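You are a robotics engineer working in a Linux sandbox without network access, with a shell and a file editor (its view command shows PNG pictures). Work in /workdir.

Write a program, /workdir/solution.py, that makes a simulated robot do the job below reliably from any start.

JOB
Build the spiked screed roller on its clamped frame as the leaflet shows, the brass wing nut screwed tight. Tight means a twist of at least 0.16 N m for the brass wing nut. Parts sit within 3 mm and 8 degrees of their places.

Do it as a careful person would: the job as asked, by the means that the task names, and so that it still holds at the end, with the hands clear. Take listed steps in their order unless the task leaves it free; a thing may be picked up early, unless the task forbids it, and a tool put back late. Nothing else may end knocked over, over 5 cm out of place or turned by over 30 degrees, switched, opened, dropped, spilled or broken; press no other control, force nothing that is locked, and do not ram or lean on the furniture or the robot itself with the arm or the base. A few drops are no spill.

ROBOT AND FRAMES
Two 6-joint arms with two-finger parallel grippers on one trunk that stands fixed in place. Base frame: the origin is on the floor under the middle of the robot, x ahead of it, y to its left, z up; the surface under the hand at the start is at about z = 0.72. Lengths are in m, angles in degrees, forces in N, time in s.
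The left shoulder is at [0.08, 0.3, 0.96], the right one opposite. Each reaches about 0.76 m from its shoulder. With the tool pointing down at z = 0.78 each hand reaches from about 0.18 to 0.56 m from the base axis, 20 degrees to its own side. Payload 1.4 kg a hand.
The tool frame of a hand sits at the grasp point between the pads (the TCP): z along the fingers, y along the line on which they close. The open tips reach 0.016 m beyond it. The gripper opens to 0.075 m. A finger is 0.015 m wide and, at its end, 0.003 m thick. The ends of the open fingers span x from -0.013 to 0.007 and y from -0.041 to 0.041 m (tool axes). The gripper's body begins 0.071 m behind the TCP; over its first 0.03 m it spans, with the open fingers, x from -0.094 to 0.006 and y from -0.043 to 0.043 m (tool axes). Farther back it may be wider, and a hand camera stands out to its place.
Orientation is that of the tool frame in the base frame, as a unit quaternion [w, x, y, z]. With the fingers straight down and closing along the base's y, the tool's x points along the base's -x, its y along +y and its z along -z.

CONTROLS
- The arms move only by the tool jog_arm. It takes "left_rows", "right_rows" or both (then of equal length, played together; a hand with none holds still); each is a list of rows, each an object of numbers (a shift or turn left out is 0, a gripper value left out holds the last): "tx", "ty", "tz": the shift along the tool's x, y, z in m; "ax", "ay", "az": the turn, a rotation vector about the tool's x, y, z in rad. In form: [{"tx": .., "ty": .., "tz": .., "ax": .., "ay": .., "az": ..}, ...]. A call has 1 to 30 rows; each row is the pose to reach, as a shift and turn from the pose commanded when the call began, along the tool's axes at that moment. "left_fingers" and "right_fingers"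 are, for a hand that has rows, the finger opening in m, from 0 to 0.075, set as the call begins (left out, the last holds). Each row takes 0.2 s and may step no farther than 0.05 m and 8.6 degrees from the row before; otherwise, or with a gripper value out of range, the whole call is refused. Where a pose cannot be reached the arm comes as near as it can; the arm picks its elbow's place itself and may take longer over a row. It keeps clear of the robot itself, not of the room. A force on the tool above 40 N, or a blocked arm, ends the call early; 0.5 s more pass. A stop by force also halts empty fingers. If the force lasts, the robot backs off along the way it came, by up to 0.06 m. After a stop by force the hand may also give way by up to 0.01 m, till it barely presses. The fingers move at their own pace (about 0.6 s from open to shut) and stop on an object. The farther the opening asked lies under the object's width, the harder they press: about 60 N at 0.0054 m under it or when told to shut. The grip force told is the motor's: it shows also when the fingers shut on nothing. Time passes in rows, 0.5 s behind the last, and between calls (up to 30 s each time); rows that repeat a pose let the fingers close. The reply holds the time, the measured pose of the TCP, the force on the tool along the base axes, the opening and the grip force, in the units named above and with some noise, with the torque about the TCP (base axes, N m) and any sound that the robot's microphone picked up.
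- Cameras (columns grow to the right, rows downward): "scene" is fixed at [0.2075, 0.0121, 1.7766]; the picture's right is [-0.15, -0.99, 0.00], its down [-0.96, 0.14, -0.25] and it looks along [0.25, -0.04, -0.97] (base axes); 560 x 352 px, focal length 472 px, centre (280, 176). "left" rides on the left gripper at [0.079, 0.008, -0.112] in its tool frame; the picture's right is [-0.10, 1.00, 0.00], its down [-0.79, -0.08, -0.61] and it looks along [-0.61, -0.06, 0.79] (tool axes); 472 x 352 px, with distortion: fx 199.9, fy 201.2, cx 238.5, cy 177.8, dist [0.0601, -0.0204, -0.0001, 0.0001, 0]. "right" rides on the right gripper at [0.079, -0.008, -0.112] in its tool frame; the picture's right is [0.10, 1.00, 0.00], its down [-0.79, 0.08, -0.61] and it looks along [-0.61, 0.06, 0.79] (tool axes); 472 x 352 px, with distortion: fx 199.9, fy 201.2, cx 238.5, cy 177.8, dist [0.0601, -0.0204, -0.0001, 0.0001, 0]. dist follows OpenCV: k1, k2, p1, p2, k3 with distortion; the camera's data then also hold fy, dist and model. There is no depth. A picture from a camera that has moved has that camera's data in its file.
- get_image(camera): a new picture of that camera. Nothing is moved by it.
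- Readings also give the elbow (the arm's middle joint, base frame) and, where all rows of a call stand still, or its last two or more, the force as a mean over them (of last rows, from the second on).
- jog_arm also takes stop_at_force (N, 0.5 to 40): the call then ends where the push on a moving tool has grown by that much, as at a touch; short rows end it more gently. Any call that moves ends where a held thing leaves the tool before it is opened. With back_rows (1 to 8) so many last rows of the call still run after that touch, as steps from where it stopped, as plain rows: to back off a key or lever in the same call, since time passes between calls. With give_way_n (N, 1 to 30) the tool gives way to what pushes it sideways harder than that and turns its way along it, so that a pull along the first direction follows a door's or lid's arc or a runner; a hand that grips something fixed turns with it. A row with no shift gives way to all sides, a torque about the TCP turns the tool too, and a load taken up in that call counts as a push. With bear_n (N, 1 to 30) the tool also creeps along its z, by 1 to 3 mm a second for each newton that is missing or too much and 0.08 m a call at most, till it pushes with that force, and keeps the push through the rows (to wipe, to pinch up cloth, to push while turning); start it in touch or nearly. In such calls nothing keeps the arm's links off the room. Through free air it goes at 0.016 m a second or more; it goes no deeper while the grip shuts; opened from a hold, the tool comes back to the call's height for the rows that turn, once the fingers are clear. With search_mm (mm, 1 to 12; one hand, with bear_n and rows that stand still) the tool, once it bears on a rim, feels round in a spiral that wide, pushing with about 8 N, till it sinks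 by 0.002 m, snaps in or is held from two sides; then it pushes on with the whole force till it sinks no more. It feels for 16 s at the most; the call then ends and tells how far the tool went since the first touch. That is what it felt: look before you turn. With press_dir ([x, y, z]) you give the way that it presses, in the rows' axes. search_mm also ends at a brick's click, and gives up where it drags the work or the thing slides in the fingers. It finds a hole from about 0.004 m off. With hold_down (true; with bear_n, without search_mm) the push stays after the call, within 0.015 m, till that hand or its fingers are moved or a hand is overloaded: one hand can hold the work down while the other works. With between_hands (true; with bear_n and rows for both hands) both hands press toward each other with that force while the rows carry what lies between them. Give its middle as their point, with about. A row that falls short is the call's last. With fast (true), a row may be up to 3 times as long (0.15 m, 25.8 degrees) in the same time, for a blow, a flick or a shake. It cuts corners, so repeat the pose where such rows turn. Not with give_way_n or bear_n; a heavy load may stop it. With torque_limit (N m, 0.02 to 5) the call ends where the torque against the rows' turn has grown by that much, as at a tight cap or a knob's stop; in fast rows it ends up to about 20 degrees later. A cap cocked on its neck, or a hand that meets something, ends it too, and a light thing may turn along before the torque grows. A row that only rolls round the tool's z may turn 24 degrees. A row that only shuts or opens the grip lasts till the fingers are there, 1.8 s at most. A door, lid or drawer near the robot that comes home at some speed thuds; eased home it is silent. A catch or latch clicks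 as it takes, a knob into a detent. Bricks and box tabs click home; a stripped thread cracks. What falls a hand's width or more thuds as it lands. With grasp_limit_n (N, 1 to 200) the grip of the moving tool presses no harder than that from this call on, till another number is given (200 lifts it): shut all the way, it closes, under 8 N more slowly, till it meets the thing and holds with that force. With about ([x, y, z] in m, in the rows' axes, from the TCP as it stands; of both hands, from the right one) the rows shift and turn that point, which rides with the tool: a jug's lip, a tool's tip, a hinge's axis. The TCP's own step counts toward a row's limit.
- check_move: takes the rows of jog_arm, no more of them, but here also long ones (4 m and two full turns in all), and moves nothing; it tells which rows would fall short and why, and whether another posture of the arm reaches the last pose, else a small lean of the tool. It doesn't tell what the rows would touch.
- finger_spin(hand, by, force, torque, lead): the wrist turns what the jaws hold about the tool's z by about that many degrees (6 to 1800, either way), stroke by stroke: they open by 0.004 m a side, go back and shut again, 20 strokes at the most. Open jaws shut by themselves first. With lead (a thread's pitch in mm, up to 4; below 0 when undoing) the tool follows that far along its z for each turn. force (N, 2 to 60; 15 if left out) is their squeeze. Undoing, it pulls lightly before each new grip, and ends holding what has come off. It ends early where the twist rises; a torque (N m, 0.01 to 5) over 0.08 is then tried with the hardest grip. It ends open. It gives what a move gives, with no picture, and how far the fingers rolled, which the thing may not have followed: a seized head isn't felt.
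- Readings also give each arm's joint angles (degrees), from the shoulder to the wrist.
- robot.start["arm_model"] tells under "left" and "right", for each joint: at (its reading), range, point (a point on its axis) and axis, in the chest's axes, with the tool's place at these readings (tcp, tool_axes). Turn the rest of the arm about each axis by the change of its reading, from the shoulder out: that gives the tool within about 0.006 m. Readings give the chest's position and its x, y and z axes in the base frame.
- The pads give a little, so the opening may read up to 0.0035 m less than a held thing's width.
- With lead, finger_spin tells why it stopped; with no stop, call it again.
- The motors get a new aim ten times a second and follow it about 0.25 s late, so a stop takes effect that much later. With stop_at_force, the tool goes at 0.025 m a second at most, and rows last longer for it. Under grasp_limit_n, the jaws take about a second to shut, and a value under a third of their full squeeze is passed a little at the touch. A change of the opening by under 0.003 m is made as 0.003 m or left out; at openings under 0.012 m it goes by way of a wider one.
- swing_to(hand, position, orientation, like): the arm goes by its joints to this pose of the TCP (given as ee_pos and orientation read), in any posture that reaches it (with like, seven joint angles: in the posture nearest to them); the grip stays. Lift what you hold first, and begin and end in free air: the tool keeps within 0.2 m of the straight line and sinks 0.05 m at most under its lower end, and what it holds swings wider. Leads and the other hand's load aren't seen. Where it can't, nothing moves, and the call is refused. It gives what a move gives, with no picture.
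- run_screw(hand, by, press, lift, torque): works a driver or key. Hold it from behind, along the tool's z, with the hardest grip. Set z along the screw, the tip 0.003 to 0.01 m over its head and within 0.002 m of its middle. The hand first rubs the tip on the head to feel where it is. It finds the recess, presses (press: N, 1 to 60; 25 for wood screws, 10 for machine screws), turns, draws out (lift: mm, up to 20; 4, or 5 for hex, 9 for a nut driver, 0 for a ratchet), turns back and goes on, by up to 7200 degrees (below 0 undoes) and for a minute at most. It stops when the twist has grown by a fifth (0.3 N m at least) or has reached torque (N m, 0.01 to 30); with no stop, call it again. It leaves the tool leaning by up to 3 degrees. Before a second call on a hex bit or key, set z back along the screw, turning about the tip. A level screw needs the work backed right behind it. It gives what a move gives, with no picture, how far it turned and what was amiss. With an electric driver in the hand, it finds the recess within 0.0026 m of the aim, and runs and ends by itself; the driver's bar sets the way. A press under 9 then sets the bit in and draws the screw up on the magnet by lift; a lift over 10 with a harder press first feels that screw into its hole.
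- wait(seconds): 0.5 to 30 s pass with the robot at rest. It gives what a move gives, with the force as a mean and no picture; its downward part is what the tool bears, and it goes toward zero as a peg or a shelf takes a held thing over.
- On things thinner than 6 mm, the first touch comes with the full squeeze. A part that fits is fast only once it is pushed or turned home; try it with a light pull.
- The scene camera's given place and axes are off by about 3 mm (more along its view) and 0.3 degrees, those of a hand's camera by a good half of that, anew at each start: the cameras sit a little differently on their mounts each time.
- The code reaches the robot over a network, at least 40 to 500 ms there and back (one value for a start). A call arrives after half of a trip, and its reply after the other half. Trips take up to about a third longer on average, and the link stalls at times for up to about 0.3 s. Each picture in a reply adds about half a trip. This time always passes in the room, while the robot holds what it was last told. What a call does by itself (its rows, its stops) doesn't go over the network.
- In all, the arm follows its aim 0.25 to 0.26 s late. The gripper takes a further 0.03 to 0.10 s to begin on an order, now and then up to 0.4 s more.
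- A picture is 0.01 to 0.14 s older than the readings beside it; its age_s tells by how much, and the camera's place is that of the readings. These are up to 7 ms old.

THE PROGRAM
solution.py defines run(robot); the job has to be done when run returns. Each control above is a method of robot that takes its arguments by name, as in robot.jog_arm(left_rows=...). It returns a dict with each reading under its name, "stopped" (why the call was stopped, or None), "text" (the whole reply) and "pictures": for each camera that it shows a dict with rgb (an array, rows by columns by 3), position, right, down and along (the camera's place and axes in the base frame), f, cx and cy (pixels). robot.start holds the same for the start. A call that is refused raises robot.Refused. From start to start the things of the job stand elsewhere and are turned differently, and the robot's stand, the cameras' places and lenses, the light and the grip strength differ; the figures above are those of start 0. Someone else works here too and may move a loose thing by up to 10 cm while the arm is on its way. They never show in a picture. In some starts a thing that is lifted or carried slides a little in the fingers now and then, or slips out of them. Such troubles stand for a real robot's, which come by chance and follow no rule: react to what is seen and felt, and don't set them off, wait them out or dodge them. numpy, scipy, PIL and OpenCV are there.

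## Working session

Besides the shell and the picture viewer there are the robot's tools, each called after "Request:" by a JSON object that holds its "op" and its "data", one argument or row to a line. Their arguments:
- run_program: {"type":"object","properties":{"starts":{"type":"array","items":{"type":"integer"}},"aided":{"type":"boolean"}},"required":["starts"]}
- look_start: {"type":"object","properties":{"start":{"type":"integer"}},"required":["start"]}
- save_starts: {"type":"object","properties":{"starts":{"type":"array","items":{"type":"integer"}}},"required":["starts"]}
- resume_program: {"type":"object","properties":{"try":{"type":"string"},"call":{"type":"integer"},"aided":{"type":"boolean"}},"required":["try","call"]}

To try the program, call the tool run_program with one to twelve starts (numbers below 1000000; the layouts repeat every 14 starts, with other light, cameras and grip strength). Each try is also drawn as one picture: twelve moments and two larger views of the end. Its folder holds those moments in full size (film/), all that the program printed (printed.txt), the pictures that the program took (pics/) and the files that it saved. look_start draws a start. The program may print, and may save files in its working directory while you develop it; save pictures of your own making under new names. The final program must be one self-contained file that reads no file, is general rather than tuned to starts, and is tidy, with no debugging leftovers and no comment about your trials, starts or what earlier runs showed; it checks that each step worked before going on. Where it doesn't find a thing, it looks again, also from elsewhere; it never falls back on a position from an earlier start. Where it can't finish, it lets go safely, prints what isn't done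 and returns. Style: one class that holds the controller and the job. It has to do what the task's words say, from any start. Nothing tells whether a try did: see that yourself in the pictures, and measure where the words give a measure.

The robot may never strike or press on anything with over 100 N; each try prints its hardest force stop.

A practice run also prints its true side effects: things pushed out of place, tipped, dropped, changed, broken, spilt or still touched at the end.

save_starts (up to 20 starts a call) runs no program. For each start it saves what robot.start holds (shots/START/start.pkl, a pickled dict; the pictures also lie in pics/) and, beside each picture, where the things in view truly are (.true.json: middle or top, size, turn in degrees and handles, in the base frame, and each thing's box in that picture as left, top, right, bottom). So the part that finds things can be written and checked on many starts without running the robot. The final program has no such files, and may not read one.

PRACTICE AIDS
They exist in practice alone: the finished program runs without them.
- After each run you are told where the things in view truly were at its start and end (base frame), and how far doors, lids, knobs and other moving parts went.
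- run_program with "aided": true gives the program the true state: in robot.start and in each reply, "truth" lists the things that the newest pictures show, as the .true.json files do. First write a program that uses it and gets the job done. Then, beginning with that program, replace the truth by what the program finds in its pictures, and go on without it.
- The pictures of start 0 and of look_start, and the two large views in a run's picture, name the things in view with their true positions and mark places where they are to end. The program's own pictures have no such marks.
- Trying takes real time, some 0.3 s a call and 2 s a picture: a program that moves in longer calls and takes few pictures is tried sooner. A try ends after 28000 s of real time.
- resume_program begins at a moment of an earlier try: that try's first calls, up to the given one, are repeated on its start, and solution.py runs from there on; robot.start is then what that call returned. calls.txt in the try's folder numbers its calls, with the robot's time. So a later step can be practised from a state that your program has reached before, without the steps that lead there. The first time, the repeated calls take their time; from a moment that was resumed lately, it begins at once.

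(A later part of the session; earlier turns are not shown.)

```bash
cd /workdir; cat src/c_control.py src/d_plan.py
```

```text
ORDER = ("disc", "core") + ("ring",) * 8 + ("disc", "collar", "nut")
PARKED = {hand: (np.array([0.19, 0.53 * SIDE[hand], 1.05]), tool(60 * DEG * SIDE[hand], 20 * DEG)) for hand in HANDS}
MOST_SETBACKS = 6
WIDEST, LEEWAY, PEG_CLEAR = 0.075, 0.014, 0.035
FULL_GRIP, FIRM_GRIP, LIGHT_GRIP, GENTLE_GRIP, EMPTY = 200, 45, 30, 20, 0.001
NUT_SEAT, NUT_CLEAR, PITCH, TWIST = TIP - 0.0095, 0.056, 0.00125, 0.35
FIRST_STROKE, WING_PLAY, WING_REACH = 70 * DEG, 22 * DEG, 56 * DEG
PUSH = {"ring": 2.5, "disc": 2.5, "collar": 2.5, "core": 2.0}
STAR = ((0, 0), (1, 0), (-1, 0), (0.7, 0.7), (-0.7, -0.7), (0.7, -0.7), (-0.7, 0.7), (0, 1), (0, -1), (0, 0))
# Tries at the axle: how far ahead and aside of its measured place, and how many degrees a ring is turned.
RETRIES = ((0, 0, 0), (0, 0, 0), (0.003, 0, 6), (-0.003, 0, -6), (0, 0.0025, 0), (0, -0.0025, 0), (0.006, 0, 12), (-0.006, 0, -12))


class RollerBuilder:
    """Drives both arms in calibrated coordinates and does the job with them.

    A step that did not work raises RuntimeError.
    """

    def __init__(self, robot):
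        self.robot = robot
        self.reading = robot.start
        self.errors = {"left": ERROR_MEAN.copy(), "right": ERROR_MEAN.copy(), "scene": np.zeros(30)}
        self.command = {hand: self.read_pose(hand) for hand in HANDS}
        self.aim = {hand: self.pose(hand) for hand in HANDS}
        self.lead = {hand: np.zeros(3) for hand in HANDS}
        self.hand = None
        self.held = self.gripped = None
        self.frame = self.leaflet = self.block = None
        self.loose, self.bare_spots, self.built = [], [], []
        self.cleared = 0.3
        self.key_yaw = 0.0
        self.released = self.tight = False
        self.searches = self.misses = 0
        self.chance = np.random.default_rng(0)

    # ------------------------------------------------------------ moving

    def read_pose(self, hand):
        R = Rotation.from_quat(np.roll(self.reading[hand + "_orientation"], -1)).as_matrix()
        return np.array(self.reading[hand + "_ee_pos"], float), R

    def as_true(self, hand, p, R):
        return corrected(hand, self.errors[hand], inverse(hand, p, R)[0], p, R)

    def as_read(self, hand, p, R):
        p_read, R_read = p, R
        for _ in range(3):
            p_true, R_true = self.as_true(hand, p_read, R_read)
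            p_read, R_read = p_read + p - p_true, R @ back(R_true) @ R_read
        return p_read, R_read

    def pose(self, hand):
        """Where the tool truly is."""
        return self.as_true(hand, *self.read_pose(hand))

    def take_pose(self, hand):
        """Goes on from where the hand is, as the robot does after a stop."""
        self.command[hand], self.aim[hand] = self.read_pose(hand), self.pose(hand)

    def opening(self, hand):
        return self.reading[hand + "_gripper_width"]

    def commands(self, hand, poses, step):
        """The commanded poses, a row apart, that lead through these true poses."""
        legs, last = [], self.command[hand]
        for p, R in poses:
            legs.append(between(last, self.as_read(hand, p + self.lead[hand], R), step))
            last = legs[-1][0][-1], legs[-1][1][-1]
        return np.concatenate([leg[0] for leg in legs]), np.concatenate([leg[1] for leg in legs])

    def rows(self, hand, p, R):
        p0, R0 = self.command[hand]
        return {hand + "_rows": [dict(zip(("tx", "ty", "tz", "ax", "ay", "az"), row))
                                 for row in np.c_[(p - p0) @ R0, turn_vector(R0.T @ R)].tolist()]}

    def follow(self, hand, poses, step=0.03, **options):
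        """Takes the tool through these poses. False if it was stopped on the way."""
        p, R = self.commands(hand, poses, step)
        for first in range(0, len(p), 30):
            ps, Rs = p[first:first + 30], R[first:first + 30]
            self.reading = self.robot.jog_arm(**self.rows(hand, ps, Rs), **options)
            if self.reading["stopped"]:
                self.take_pose(hand)
                return False
            self.command[hand] = ps[-1], Rs[-1]
        self.aim[hand] = poses[-1]
        return True

    def glide(self, hand, poses, step=0.03):
        """A move through free air."""
        if not self.follow(hand, poses, step):
            raise RuntimeError("a move was stopped: " + self.reading["stopped"])

    def shift(self, hand, by, step=0.01):
        p, R = self.aim[hand]
        self.glide(hand, [(p + by, R)], step)

    def settle(self, hand, within=0.001, tries=4):
        """Leads the soft arm by as much as it lags until it is where it was sent. Gives what is still missing."""
        for _ in range(tries):
            missing = self.aim[hand][0] - self.pose(hand)[0]
            if length(missing * [1, 1, 0.5]) < within:
                break
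            self.lead[hand] = (self.lead[hand] + 0.8 * missing.clip(-0.008, 0.008)).clip(-0.016, 0.016)
            self.glide(hand, [self.aim[hand]])
        return self.aim[hand][0] - self.pose(hand)[0]

    def grip(self, hand, opening, force=FULL_GRIP):
        still = [np.array([value] * 2) for value in self.command[hand]]
        self.reading = self.robot.jog_arm(**self.rows(hand, *still), grasp_limit_n=force,
                                          **{hand + "_fingers": float(min(opening, WIDEST))})
        if self.reading["stopped"]:
            self.command[hand] = self.read_pose(hand)
        return self.opening(hand)

    def swing(self, hand, p, R):
        """Goes by the joints, high above the table. False if the pose cannot be had."""
        read = self.as_read(hand, p, R)
        q, margin = inverse(hand, *read)
        if margin < 3 * DEG:
            return False
        q, sign = q / DEG, -SIDE[hand]
        try:
            self.reading = self.robot.swing_to(
                hand=hand, position=read[0].tolist(), orientation=np.roll(Rotation.from_matrix(read[1]).as_quat(), 1).tolist(),
                like=np.array([sign * q[0], q[1], 0, q[2], q[3], sign * q[4] + 90, sign * q[5]]).tolist())
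        except self.robot.Refused:
            return False
        self.command[hand], self.aim[hand] = read, (p, R)
        if self.reading["stopped"]:
            self.take_pose(hand)
        return not self.reading["stopped"]

    def rise(self, hand):
        """Lifts a hand from where it begins to above everything on the table, and parks it."""
        p, R = self.aim[hand]
        self.glide(hand, [(p + 0.05 * Z, R), (at_height(p - 0.04 * heading(tool_yaw(R)), 1.03), tool(tool_yaw(R), 25 * DEG))])
        self.swing(hand, *PARKED[hand])

    def travel(self, goal, then=()):
        """Takes the working hand to the goal on a clear way. False if it cannot get there or to the poses after it."""
        for way in itertools.islice(self.ways(self.hand, goal), 4):
            p, R = self.commands(self.hand, way + list(then), 0.03)
            some = np.unique(np.linspace(0, len(p) - 1, 30).round().astype(int))
            if "every row is in reach" in self.robot.check_move(**self.rows(self.hand, p[some], R[some]))["text"]:
                self.glide(self.hand, way)
                return True
        return False

    def use(self, hand):
        """Makes this the working hand, or with None neither; the other one is parked."""
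        if self.hand not in (None, hand) and not self.travel(PARKED[self.hand]):
            raise RuntimeError("there is no clear way to park the %s hand" % self.hand)
        self.hand = hand

    # ------------------------------------------------------------ looking

    def look(self, camera):
        picture = self.robot.get_image(camera=camera)["pictures"][camera]
        view = make_view(camera, picture, self.opening(camera) if camera in HANDS else None)
        view.q = inverse(camera, *self.read_pose(camera))[0] if camera in HANDS else np.zeros(6)
        self.place_camera(view)
        view.clear = clear_pixels(view)
        return view

    def place_camera(self, view):
        view.p, view.R = corrected_camera(view.camera, self.errors[view.camera], view.q, *view.read)

    def survey(self, centre, poses):
        """Pictures of the work from above by both hands, taken in postures that differ in every joint."""
        views = []
        for hand in HANDS:
            toward = bearing(centre - SHOULDER[hand])
            for swing, out, z, tilt, aside, roll in poses:
                p = at_height(SHOULDER[hand] + out * heading(toward + swing * DEG), z)
                yaw = bearing(centre + 0.25 * heading(toward) - p) + aside * DEG
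                if self.swing(hand, p, tool(yaw, tilt * DEG) @ spin(2, roll * DEG)):
                    self.reading = self.robot.wait(seconds=0.5)
                    views.append(self.look(hand))
            self.swing(hand, *PARKED[hand])
        return views

    def recalibrate(self, views, marks, sightings, softness):
        self.errors, marks = adjust(self.errors, marks, sightings, softness)
        for view in views:
            self.place_camera(view)
        return marks

    def calibrate(self, views, marks):
        """Finds the arms' errors from where the rings show in the views; `marks` are the rings' rough places."""
        middle = CUES["ring"][0] * Z
        blobs = [(view, project(view, peaks(evidence([view], "ring"), 12, 0.08) + middle)) for view in views]
        marks = marks + middle
        for gate in (30, 14, 6):
            sightings = []
            for view, pixels in blobs:
                gaps = length(project(view, marks)[:, None] - pixels)
                sightings += [(view, i, pixels[gaps[i].argmin()]) for i in range(len(marks))
                              if len(pixels) and gaps[i].min() < gate and gaps[:, gaps[i].argmin()].argmin() == i]
            marks = self.recalibrate(views, marks, sightings, gate / 10)
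        rings = [fit_turning(nearest_views(views, p, 4), SHAPES["ring"], p, RESTS["ring"], 0.002) for p in marks - middle]
        sightings = [(view, i, sighting(view, SHAPES["ring"], ring.p, ring.R, 0.002)) for i, ring in enumerate(rings)
                     for view in nearest_views(views, ring.p, 24)]
        sightings = [s for s in sightings if s[2] is not None]
        if len(sightings) < 50:
            raise RuntimeError("the rings do not show well enough to calibrate the arms")
        self.recalibrate(views, np.array([ring.p for ring in rings]), sightings, 0.3)
        for hand in HANDS:
            self.aim[hand] = self.as_true(hand, *self.command[hand])

    def open_ground(self, without=None):
        """A map of where a part may lie: before the leaflet, off the frame's plate and clear of the known parts."""
        x, y, _ = np.moveaxis((GRID - self.frame.p) @ self.frame.R, -1, 0)
        free = (x > -0.25) & (abs(y) < 0.48) & ((GRID - self.leaflet.p) @ self.leaflet.R[:, 0] < 0)
        free &= (abs(x - 0.03) > 0.05) | (abs(y) > 0.04)
        for thing in self.loose:
            if thing is not without:
                free &= apart(GRID, middle_of(thing)) > RADIUS[thing.kind] + 0.004
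        return free

    def take_stock(self, views):
        """Finds the parts that are still to be fitted."""
        self.loose = []
        for kind in ("ring", "core", "disc", "nut", "collar"):
            wanted = ORDER[len(self.built):].count(kind)
            found = find(views, kind, wanted + 3, self.open_ground())[:wanted] if wanted else []
            for thing in found:
                if thing.likeness > LEAST_LIKENESS[kind]:
                    self.loose.append(thing)
                    self.cleared = max(self.cleared, abs((thing.p - self.frame.p) @ self.frame.R[:, 1]) + 0.05)
                    if kind == "core" and upright(thing):
                        self.block = thing.p

    def get_bearings(self):
        """Calibrates the arms and finds the frame and the parts."""
        for hand in HANDS:
            self.rise(hand)
        views = [self.look("scene")]
        marks = np.array([ring.p for ring in find(views, "ring", 14)[:8]])
        if len(marks) < 4:
            raise RuntimeError("the rings are not in sight")
        views += self.survey(marks.mean(0), SURVEY)
        self.calibrate(views, marks)
        self.frame = find_frame(views)
        if self.frame.score < 0.2:
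            raise RuntimeError("the frame is not in sight")
        self.leaflet = find_leaflet(views, self.frame)
        self.take_stock(views)
        places = np.array([at_height(thing.p, TABLE) for thing in self.loose])
        self.bare_spots = np.array([(a + b) / 2 for a, b in itertools.combinations_with_replacement(places, 2)])

    def search(self):
        """Looks for the loose parts anew, from other places each time."""
        self.use(None)
        self.searches += 1
        self.take_stock([self.look("scene")] + self.survey(self.frame.p, SURVEY[self.searches % 2::2]))

    # ------------------------------------------------------------ planning

    def seat(self):
        """The height at which the next part's foot comes to rest."""
        return TABLE + AXLE_SHOULDER + sum(HEIGHT[kind] for kind in self.built if kind not in ("core", "nut"))

    def posts(self, without=None, axle=True):
        posts = posts_of_frame(self.frame) + [post for thing in self.loose if thing is not without for post in posts_of(thing)]
        if self.block is not None:
            posts += [(*self.block[:2], 0.04, TABLE, TABLE + BLOCK_HEIGHT)]
            if not (without and without.kind == "core" and upright(without)):
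                posts += [(*self.block[:2], 0.005, TABLE, TABLE + 0.04)]
        if axle:
            x, y, _ = self.frame.p
            posts += [(x, y, 0.005, TABLE, TIP), (x, y, 0.029 if "ring" in self.built else 0.02, TABLE, self.seat())]
            if "core" in self.built:
                posts += [(x, y, 0.012, TABLE, CORE_TOP)]
            if "nut" in self.built:
                posts += [(x, y, 0.02, TABLE, TIP + HEIGHT["nut"])]
        return np.array(posts)

    def room(self, hand, p, R, opening, posts, held=None):
        """For each pose, how far the arm keeps from things, from its joints' limits and from the robot's body."""
        balls = hand_balls(hand, opening)
        if held:
            levels = np.linspace(0, HEIGHT[held.kind], 2 + int(HEIGHT[held.kind] / 0.02))
            rim = np.vstack([circle(RADIUS[held.kind], z, 8) for z in levels]) @ held.R.T + held.p
            balls = np.vstack([balls, np.c_[rim, np.zeros(len(rim))]])
        arm = arm_balls(hand, inverse(hand, p, R)[0])
        points = np.hstack([balls[:, :3] @ back(R) + p[:, None], arm]).astype(np.float32)
        radii = np.r_[balls[:, 3], np.full(arm.shape[1], 0.034)]
        board = (points - self.leaflet.p) @ self.leaflet.R @ spin(1, LEAFLET_LEAN)
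        beside = (points - self.frame.p) @ self.frame.R
        gaps = np.minimum.reduce([post_distance(points, posts.astype(np.float32)),
                                  box_distance(board, np.array([-0.007, -0.22, -0.1]), np.array([1, 0.22, 0.32])),
                                  np.maximum(self.cleared - abs(beside[..., 1]), beside[..., 2] - 0.021),
                                  np.where(radii > 0, beside[..., 2], 1)]) - radii
        body = box_distance(points, np.array([-1, -0.42, 0.8]), np.array([0.145, 0.42, 0.96])) - radii
        return Record(things=gaps.min(1), joints=inverse(hand, *self.as_read(hand, p, R))[1], body=body.min(1))

    def burden(self, hand, ps, R, opening, posts, held=None):
        """For tools with the axes R, the strain in the worst of several places that each has to pass."""
        cost = np.zeros(len(R))
        for p in ps:
            cost[inverse(hand, p, R)[1] < -6 * DEG] = np.inf
        for p in ps:
            able = np.isfinite(cost)
            if able.any():
                cost[able] = np.maximum(cost[able], strain(self.room(hand, p[able], R[able], opening, posts, held)))
        return cost

    def ways(self, hand, goal):
        """Clear ways from where the hand is to the goal, as lists of poses, the shortest first."""
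        start, posts = self.aim[hand], self.posts()

        def room(p, R):
            return self.room(hand, p, R, self.opening(hand), posts, self.held)

        def stations(pose):
            p, R = pose
            yaw, reach = bearing(p - SHOULDER[hand]), apart(p, SHOULDER[hand])
            return [pose] + [(at_height(SHOULDER[hand] + out * heading(yaw), z), axes)
                             for z in (0.87, 0.99, 1.07) if z > p[2] - 0.03
                             for out in (reach, reach - 0.07, 0.34) for axes in (R, tool(yaw, 35 * DEG))]

        ends = np.array([start[0], goal[0]])
        at_ends = room(ends, np.array([start[1], goal[1]])).things
        firsts, lasts, known = stations(start), stations(goal), {}

        def clear(a, b):
            if (id(a), id(b)) not in known:
                p, R = between(a, b, 0.02)
                wanted = (at_ends - 0.004 + 0.15 * length(p[:, None] - ends)).min(1).clip(None, 0.022)
                left = room(p, R)
                known[id(a), id(b)] = ((left.things > wanted) & (left.joints > DEG) & (left.body > -0.04)).all()
            return known[id(a), id(b)]

        options = [[start, a, b, goal] for a in firsts for b in lasts]
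        for way in sorted(options, key=lambda way: sum(map(effort, way, way[1:]))):
            if clear(start, way[1]) and clear(way[2], goal) and clear(way[1], way[2]):
                yield [pose for before, pose in zip(way, way[1:]) if pose is not before]

    def plan_fitting(self, hand, held):
        """The tool's axes for lowering the held part along the axle, and how low its foot can be brought.

        None if there are none. The nut needs room for its first clockwise stroke as well.
        """
        R = spin(2, self.key_yaw + np.arange(0, 360, 60 if held.kind == "ring" else 10) * DEG) @ held.R.T
        lowest = max(self.seat(), TIP - (held.p[2] + 0.052) / max(-held.R[2, 2], 0.1))
        over, low = (at_height(self.frame.p, z) - R @ held.p for z in (TIP + 0.03, lowest))
        opening, posts = WIDTH[held.kind] + LEEWAY, self.posts(axle=False)
        cost = np.maximum(self.burden(hand, [low, over, low - 0.045 * heading(tool_yaw(R))], R, opening, posts),
                          self.burden(hand, [at_height(self.frame.p, TIP) - leaned(R) @ held.p], leaned(R), opening, posts))
        fall = lowest - self.seat()
        cost += fall / 0.03 + 10 * (fall > 0.075) + (wrap(tool_yaw(R) - bearing(self.frame.p - SHOULDER[hand])) / (30 * DEG)) ** 2
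        if held.kind == "nut":
            cost += np.mean([np.roll(cost, k) for k in range(round(FIRST_STROKE / (10 * DEG)) + 1)], 0)
        best = (cost + effort(self.aim[hand], (over, R))).argmin()
        return Record(R=R[best], lowest=lowest, cost=cost[best]) if np.isfinite(cost[best]) else None

    def plan_turning(self):
        """The hands and tilts for turning the nut, each with the yaws between which it can swing, the widest first."""
        options = []
        for hand, tilt in itertools.product(HANDS, np.array([50, 45, 55, 60]) * DEG):
            middle, swings = bearing(self.frame.p - SHOULDER[hand]), np.arange(0, 85, 5) * DEG
            R = tool(middle + np.r_[swings, -swings], tilt)
            room = self.room(hand, around_hub(at_height(self.frame.p, NUT_SEAT), R), R, NUT_CLEAR, self.posts(axle=False))
            free = ((room.joints > 6 * DEG) & (room.things > 0.008) & (room.body > 0)).reshape(2, -1)
            up, down = swings[np.maximum(free.cumprod(1).sum(1) - 1, 0)]
            options.append(Record(hand=hand, tilt=tilt, middle=middle, first=middle + up, last=middle - down))
        return sorted(options, key=lambda option: -round(min(option.first - option.last, 140 * DEG) + 0.1 * (option.hand == self.hand), 3))

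    def plan_grasps(self, thing, uses=("fit", "raise", "shift")):
        """The ways to take the thing, the best first."""
        grasps, posts = [], self.posts(thing)
        lift = PEG_CLEAR if thing.kind == "core" and upright(thing) else 0.003
        for style, hand in itertools.product(grip_styles(thing), HANDS):
            if style.use not in uses or style.short and any(grasp.cost < 8 for grasp in grasps):
                continue
            yaws, tilts = (a.ravel() for a in np.meshgrid(style.yaws, style.tilts))
            R, opening = tool(yaws, tilts), min(style.span + LEEWAY - 0.6 * style.short, WIDEST)
            ahead = heading(yaws) * np.copysign(1, tilts)[:, None]
            p = gripping(style.point, R, TABLE) - style.short * ahead
            cost = self.burden(hand, [p, p + lift * Z], R, opening, posts) + effort(self.aim[hand], (p, R))
            able = np.flatnonzero(np.isfinite(cost))
            if not len(able):
                continue
            backs = np.array([0.0, 0.03, 0.06, -0.03])
            readies = [p[able] + max(lift, 0.025) * Z - back * ahead[able] for back in backs]
            views = [ready + 0.055 * Z - np.copysign(0.03, back) * ahead[able] for ready, back in zip(readies, backs)]
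            ways = np.array([self.burden(hand, [view, ready, (view + ready) / 2, (ready + p[able]) / 2], R[able], opening, posts)
                             + 10 * abs(back) for ready, view, back in zip(readies, views, backs)])
            fittings = {}
            for n, (i, way) in enumerate(zip(able, ways.argmin(0))):
                held, use = in_hand(style.part, p[i], R[i]), style.use
                total = cost[i] + 0.5 * ways[way, n] + (tilts[i] > 47 * DEG) + style.cost
                if use == "fit":
                    key = tilts[i], thing.kind == "ring" and round(yaws[i] / DEG) % 60
                    if key not in fittings:
                        fittings[key] = self.plan_fitting(hand, held)
                    use = "fit" if fittings[key] else "shift"
                    total += fittings[key].cost if fittings[key] else 0
                if np.isfinite(total) and use in uses:
                    grasps.append(Record(thing=thing, hand=hand, use=use, held=held, width=style.width, opening=opening,
                                         leeway=0.008 if use == "shift" else 0.004, deep=style.deep,
                                         force=GENTLE_GRIP if style.short or style.deep else FULL_GRIP,
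                                         cost=total + 12 * (use == "shift"),
                                         R=R[i], p=p[i], lift=lift, ready=readies[way][n], view=views[way][n]))
        return sorted(grasps, key=lambda grasp: grasp.cost)

    def plan_set_down(self, hand, held, stand_up):
        """Poses at which to let go of the held part so that it can be taken better, the best first."""
        now = self.aim[hand][1]
        rise = (tool(0, TILTS) @ held.R)[:, 2, 2]
        askew = np.arccos(rise.clip(-1, 1)) if stand_up or (now @ held.R)[2, 2] > 0.7 else abs(np.arcsin(rise.clip(-1, 1)))
        tilt = TILTS[(askew + 0.3 * abs(TILTS - tool_tilt(now))).argmin()]
        posts = self.posts()
        spots = self.bare_spots[post_distance(self.bare_spots + 0.003 * Z, posts) > RADIUS[held.kind] + 0.025]
        spots, yaws = spots[self.chance.integers(len(spots), size=600)], self.chance.uniform(-np.pi, np.pi, 600)
        R = tool(yaws, tilt)
        lowest = (R[0, 2] @ np.vstack([np.vstack(SHAPES[held.kind][0].pieces) @ held.R.T + held.p, FINGER_CORNERS]).T).min()
        p = spots - R @ middle_of(held)
        p[:, 2] = TABLE + 0.0015 - lowest
        cost = self.burden(hand, [p, p + 0.06 * Z], R, self.opening(hand) + LEEWAY, posts)
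        options = []
        for i in np.flatnonzero(cost < np.percentile(cost[np.isfinite(cost)], 60) + 0.5)[:24] if np.isfinite(cost).any() else ():
            lands = landed(in_room(held, p[i], R[i]))
            onward = self.plan_grasps(lands, ("fit", "raise"))
            options.append(Record(p=p[i], R=R[i], lands=lands, cost=cost[i] + (onward[0].cost if onward else 100)))
        return sorted(options, key=lambda option: option.cost)
```

```bash
cd /workdir; sed -n 1,250p src/e_job.py
```

```text
    # ------------------------------------------------------------ taking parts

    def forget(self, thing):
        self.loose = [other for other in self.loose if other is not thing]

    def approach(self, things):
        """Brings a hand to where it can look at one of these things and take it. Gives the grasp.

        After misses it chooses more freely, so as not to repeat them.
        """
        ranked = [(grasp.cost + rank / 4 + self.chance.uniform(0, min(self.misses, 4)), grasp) for thing in things
                  for rank, grasp in enumerate(self.plan_grasps(thing)) if rank & (rank + 1) == 0]
        for _, grasp in sorted(ranked, key=lambda entry: entry[0])[:16]:
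            self.use(grasp.hand)
            if abs(self.opening(grasp.hand) - grasp.opening) > 0.003:
                self.grip(grasp.hand, grasp.opening)
            if self.travel((grasp.view, grasp.R), then=[(grasp.ready, grasp.R), (grasp.p, grasp.R)]):
                return grasp
        raise RuntimeError("the %s cannot be reached" % things[0].kind)

    def locate(self, grasp):
        """Measures the part with the hand's camera and lets the grasp follow. False if it has to be planned anew."""
        thing, view = grasp.thing, self.look(self.hand)
        kind, turns = thing.kind, [3 * DEG * Z] * (thing.kind in KEYED or not upright(thing))
        if kind == "nut" and abs(thing.R[2, 2]) < 0.2:
            turns.append(12 * DEG * thing.R[:, 2])
        found = fit([view], SHAPES[kind], thing.p, thing.R, freedom([0.0025 * X, 0.0025 * Y], turns), (2, 1, 0.5), 0.002)
        if found.score < 1.4 * LEAST_SCORE[kind] or kind == "nut":
            allowed = self.open_ground(thing) & (apart(GRID, thing.p) < 0.13)
            other = max(find([view], kind, 2, allowed), key=lambda other: other.score, default=found)
            found = other if other.score > 1.1 * found.score else found
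        if found.score < LEAST_SCORE[kind]:
            raise RuntimeError("the %s is not where it was" % kind)
        turning, moved = turn_vector(found.R @ thing.R.T), apart(found.p, thing.p)
        turn = spin(2, turning[2])
        grasp.p, grasp.ready, grasp.view = (found.p + turn @ (p - thing.p) for p in (grasp.p, grasp.ready, grasp.view))
        grasp.R, thing.p, thing.R = turn @ grasp.R, found.p, found.R
        return moved < 0.007 and abs(turning[2]) < 12 * DEG and length(turning) < 25 * DEG

    def pick_up(self, grasp):
        """Takes the part, after a last look from close by. False if it is not there or not felt in the fingers."""
        hand, thing, R = grasp.hand, grasp.thing, grasp.R
        self.glide(hand, [(grasp.ready, R)])
        self.settle(hand, 0.002, 2)
        in_sight = heading(tool_yaw(R)) if tool_tilt(R) < 15 * DEG else Z
        found = fit([self.look(hand)], SHAPES[thing.kind], thing.p, thing.R, freedom([0.0015 * R[:, 1], 0.0015 * in_sight]))
        taken = found.score > 0.7 * LEAST_SCORE[thing.kind]
        if taken:
            self.glide(hand, [(grasp.p + (found.p - thing.p) * [1, 1, 0], R)], 0.01)
            taken, p = length(self.settle(hand)) < 0.005, self.aim[hand][0]
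        if taken:
            if grasp.deep:
                self.glide(hand, [strained(hand, (p - 0.003 * Z, R), p + 0.016 * R[:, 2], -Z)])
            missing = p - self.pose(hand)[0]
            taken = max(grasp.width - grasp.leeway, EMPTY) < self.grip(hand, 0, grasp.force) < grasp.width + grasp.leeway
        if not taken:
            self.lead[hand] = np.zeros(3)
            self.grip(hand, grasp.opening)
            self.glide(hand, [(grasp.ready, R), (grasp.view, R)], 0.015)
            return False
        self.forget(thing)
        self.held = self.gripped = Record(kind=thing.kind, p=grasp.held.p + missing @ R * [1, 0, 1], R=grasp.held.R)
        self.glide(hand, [(p + grasp.lift * Z, R)], 0.01)
        self.glide(hand, [(grasp.ready, R), (grasp.view, R)], 0.015)
        return True

    def check_grip(self):
        if self.opening(self.hand) < EMPTY:
            raise RuntimeError("the %s has left the fingers" % self.held.kind)

    def measure_held(self, view):
        """Finds how the part sits in the fingers. False if it has slid far from where it was gripped."""
        self.check_grip()
        kind, (p, R) = self.held.kind, self.pose(self.hand)
        if self.opening(self.hand) < 0.008:
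            return kind == "nut"
        part = in_room(self.gripped, p, R)
        twists = [2 * DEG * part.R[:, 2]] * (kind in KEYED)
        found = fit([view], SHAPES[kind], part.p, part.R, freedom([0.001 * R[:, 1], 0.0015 * Z], twists), stiffness=0.01)
        steady = found.score > HELD_SCORE[kind]
        if not steady:
            ways = freedom([0.001 * R[:, 1], 0.005 * R[:, 0], 0.005 * R[:, 2]], [8 * DEG * R[:, 1]] + twists,
                           part.p - p - 0.012 * R[:, 2])
            other = fit([view], SHAPES[kind], part.p, part.R, ways, (3, 1.3, 0.5), 0.01)
            steady = other.score < 1.2 * found.score and found.score > 0.7 * HELD_SCORE[kind]
            found = found if steady else other
        found.kind = kind
        self.held = in_hand(found, p, R)
        return steady

    def let_go(self):
        """Opens the fingers. Gives where the part was let go."""
        hand = self.hand
        part, self.held = in_room(self.held, *self.pose(hand)), None
        self.grip(hand, max(self.opening(hand), 0.01) + LEEWAY)
        return part

    def back_off(self):
        """Draws the open fingers away from the axle, or up from the table."""
        p, R = self.aim[self.hand]
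        at_axle = apart(p, self.frame.p) < 0.04
        self.shift(self.hand, 0.02 * Z - 0.045 * heading(tool_yaw(R)) if at_axle else max(TABLE + 0.08 - p[2], 0) * Z, 0.015)

    def set_down(self, stand_up=False):
        """Puts the held part on a bare spot of the table, turned so that it can be taken well."""
        hand = self.hand
        for spot in self.plan_set_down(hand, self.held, stand_up)[:8]:
            if self.travel((spot.p + 0.06 * Z, spot.R), then=[(spot.p, spot.R)]):
                self.glide(hand, [(spot.p + 0.012 * Z, spot.R)], 0.015)
                self.settle(hand, 0.002, 2)
                self.glide(hand, [(spot.p, spot.R)], 0.004)
                self.settle(hand, 0.001, 2)
                self.loose.append(landed(self.let_go()))
                return self.back_off()
        raise RuntimeError("there is no place to put the %s down" % self.held.kind)

    def fetch(self, kind):
        """Gets a part of this kind into a hand, held so that it can go onto the axle."""
        things = [thing for thing in self.loose if thing.kind == kind]
        for _ in range(14):
            if not things:
                raise RuntimeError("no %s is in sight" % kind)
            grasp = self.approach(things)
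            things = [grasp.thing]
            if not self.locate(grasp):
                continue
            if not self.pick_up(grasp):
                self.misses += 1
                continue
            if grasp.use == "fit":
                return
            if grasp.use == "raise":
                self.measure_held(self.look(self.hand))
            self.set_down(grasp.use == "raise")
            things = self.loose[-1:]
        raise RuntimeError("the %s cannot be taken in a useful way" % kind)

    # ------------------------------------------------------------ fitting parts

    def foot(self):
        """Where the held part's foot is."""
        return in_room(self.held, *self.pose(self.hand)).p

    def holding(self, foot, R, force=(0, 0, 0)):
        """Where to send the tool to have the held part's foot there, pushing with this force (ahead, aside, up)."""
        return strained(self.hand, (foot - R @ self.held.p, R), foot, spin(2, tool_yaw(R)) @ force)

    def sight_axle(self, view):
        """Where the axle stands, as this view shows it."""
        bare = max(self.seat(), CORE_TOP if "core" in self.built else TIP - 0.04)
        shape = solid([cylinder(0.004, bare - TABLE, AXLE_TIP, 16)])
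        across = heading(bearing(self.frame.p - view.p) + np.pi / 2)
        return fit([view], shape, self.frame.p, self.frame.R, freedom([0.0015 * across]), stiffness=0.01).p

    def sight_core(self, view, axle):
        """Corrects the core's turn, which is known from the last part that went on, if the view shows it otherwise."""
        ways = freedom([0.001 * view.R[:, 0], 0.001 * Z], [5 * DEG * Z])
        top = max((fit([view], solid([hexagon(0.02, 0)]), at_height(axle, CORE_TOP), spin(2, self.key_yaw + turn * DEG), ways)
                   for turn in (0, -15, 15, 30)), key=lambda found: found.score)
        if top.score > 0.28 and abs(wrap(bearing(top.R[:, 0]) - self.key_yaw, 60 * DEG)) > 7 * DEG:
            self.key_yaw = bearing(top.R[:, 0])

    def line_up(self, doubtful=False):
        """Holds the part over the axle's tip and measures both by eye. Gives the plan for fitting it, and the axle's place."""
        hand, kind = self.hand, self.held.kind
        over = at_height(self.frame.p, TIP + 0.015 + 0.4 * RADIUS[kind])
        plan = self.plan_fitting(hand, self.held)
        for _ in range(3):
            if not plan or not self.travel(self.holding(over, plan.R), then=[
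                    self.holding(over, leaned(plan.R)), self.holding(at_height(over, plan.lowest), plan.R)]):
                break
            self.settle(hand, 0.0015, 2)
            view = self.look(hand)
            if not self.measure_held(view) and kind != "core":
                raise RuntimeError("the %s has slid in the fingers" % kind)
            axle = self.sight_axle(view)
            if kind == "ring" and doubtful:
                self.sight_core(view, axle)
            before, plan = plan, self.plan_fitting(hand, self.held)
            if plan and length(turn_vector(before.R.T @ plan.R)) < 13 * DEG:
                return plan, axle
        raise RuntimeError("the %s cannot be held over the axle" % kind)

    def sweep(self, mouth, R):
        """Wipes the part, its far edge raised, across `mouth` until its hole hooks on, and rights it."""
        hand, ahead = self.hand, heading(tool_yaw(R))
        start, down = mouth - 0.0035 * ahead, PUSH[self.held.kind]
        self.glide(hand, [self.holding(at_height(mouth - 0.002 * ahead, self.foot()[2]), leaned(R)),
                          self.holding(start + 0.006 * Z, leaned(R))], 0.008)
        self.settle(hand, 0.001, 2)
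        path = [self.holding(start + 0.005 * (1 - s) * Z, leaned(R), (0.25 * s * s * down, 0, -s * s * down))
                for s in np.linspace(0.2, 1, 5)]
        path += [self.holding(start + 0.0075 * s * ahead, leaned(R), ((0.25 + 0.75 * s) * down, 0, -down))
                 for s in np.linspace(0, 1, 14)]
        path += [self.holding(mouth + (0.001 + 0.003 * s) * ahead, leaned(R, s), ((1 + s) * down / 2, 0, s - 1 - down))
                 for s in np.linspace(1, 0, 8)]
        self.glide(hand, path)

    def rock(self, R, pushes, down):
        """Presses the part down where it is while pushing it to these sides in turn. Gives where its foot is then."""
        foot = self.foot()
        self.glide(self.hand, [self.holding(foot, R, (2.5 * ahead, 2.5 * aside, -down)) for ahead, aside in pushes], 0.015)
        return self.foot()

    def slide_on(self, mouth, plan):
        """Works the part down the axle as far as the hand can take it. False if the axle is not felt to hold it."""
        for _ in range(3):
            if self.foot()[2] > mouth[2] - 0.011:
                self.rock(plan.R, STAR, 3)
        if self.foot()[2] > mouth[2] - 0.006:
            return False
        ends = [self.rock(plan.R, [(0, aside)], 0.5) for aside in (1, -1)]
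        if apart(*ends) > 0.011:
            return False
        centre, catches = np.mean(ends, 0), 0
        while catches < 3 and self.foot()[2] > plan.lowest + 0.003:
            before = self.foot()[2]
            goal = at_height(centre, max(before - 0.025, plan.lowest - 0.001))
            self.glide(self.hand, [self.holding(goal, plan.R, (0, 0, -0.5))], 0.006)
            if self.foot()[2] > max((before + goal[2]) / 2, plan.lowest + 0.003):
                self.rock(plan.R, STAR, 3)
            catches = catches + 1 if self.foot()[2] > before - 0.003 else 0
        self.glide(self.hand, [self.holding(at_height(centre, self.foot()[2]), plan.R)])
        return True

    def lift_off(self):
        """Takes the held part straight up until it is clear of the axle."""
        p, R = self.pose(self.hand)
        self.glide(self.hand, [(p, R), (p + max(TIP + 0.025 - self.foot()[2], 0) * Z, R)], 0.008)

    def leave_on(self):
        """Lets go of the part on the axle and notes how it is turned."""
        part = self.let_go()
        self.back_off()
        if part.kind in KEYED:
            self.key_yaw = bearing(part.R[:, 0])

    def put_on(self):
        """Feels the held part onto the axle, takes it down as far as the hand can go and lets go."""
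        kind = self.held.kind
        for tries, (ahead, aside, twist) in enumerate(RETRIES):
            plan, axle = self.line_up(tries + self.misses > 1)
            plan.R = spin(2, twist * DEG * (kind == "ring")) @ plan.R
            mouth = at_height(axle, CORE_TOP if kind == "ring" else TIP) + spin(2, tool_yaw(plan.R)) @ [ahead, aside, 0]
            self.sweep(mouth, plan.R)
            if self.slide_on(mouth, plan):
                return self.leave_on()
            self.lift_off()
        raise RuntimeError("the %s does not go onto the axle" % kind)
```

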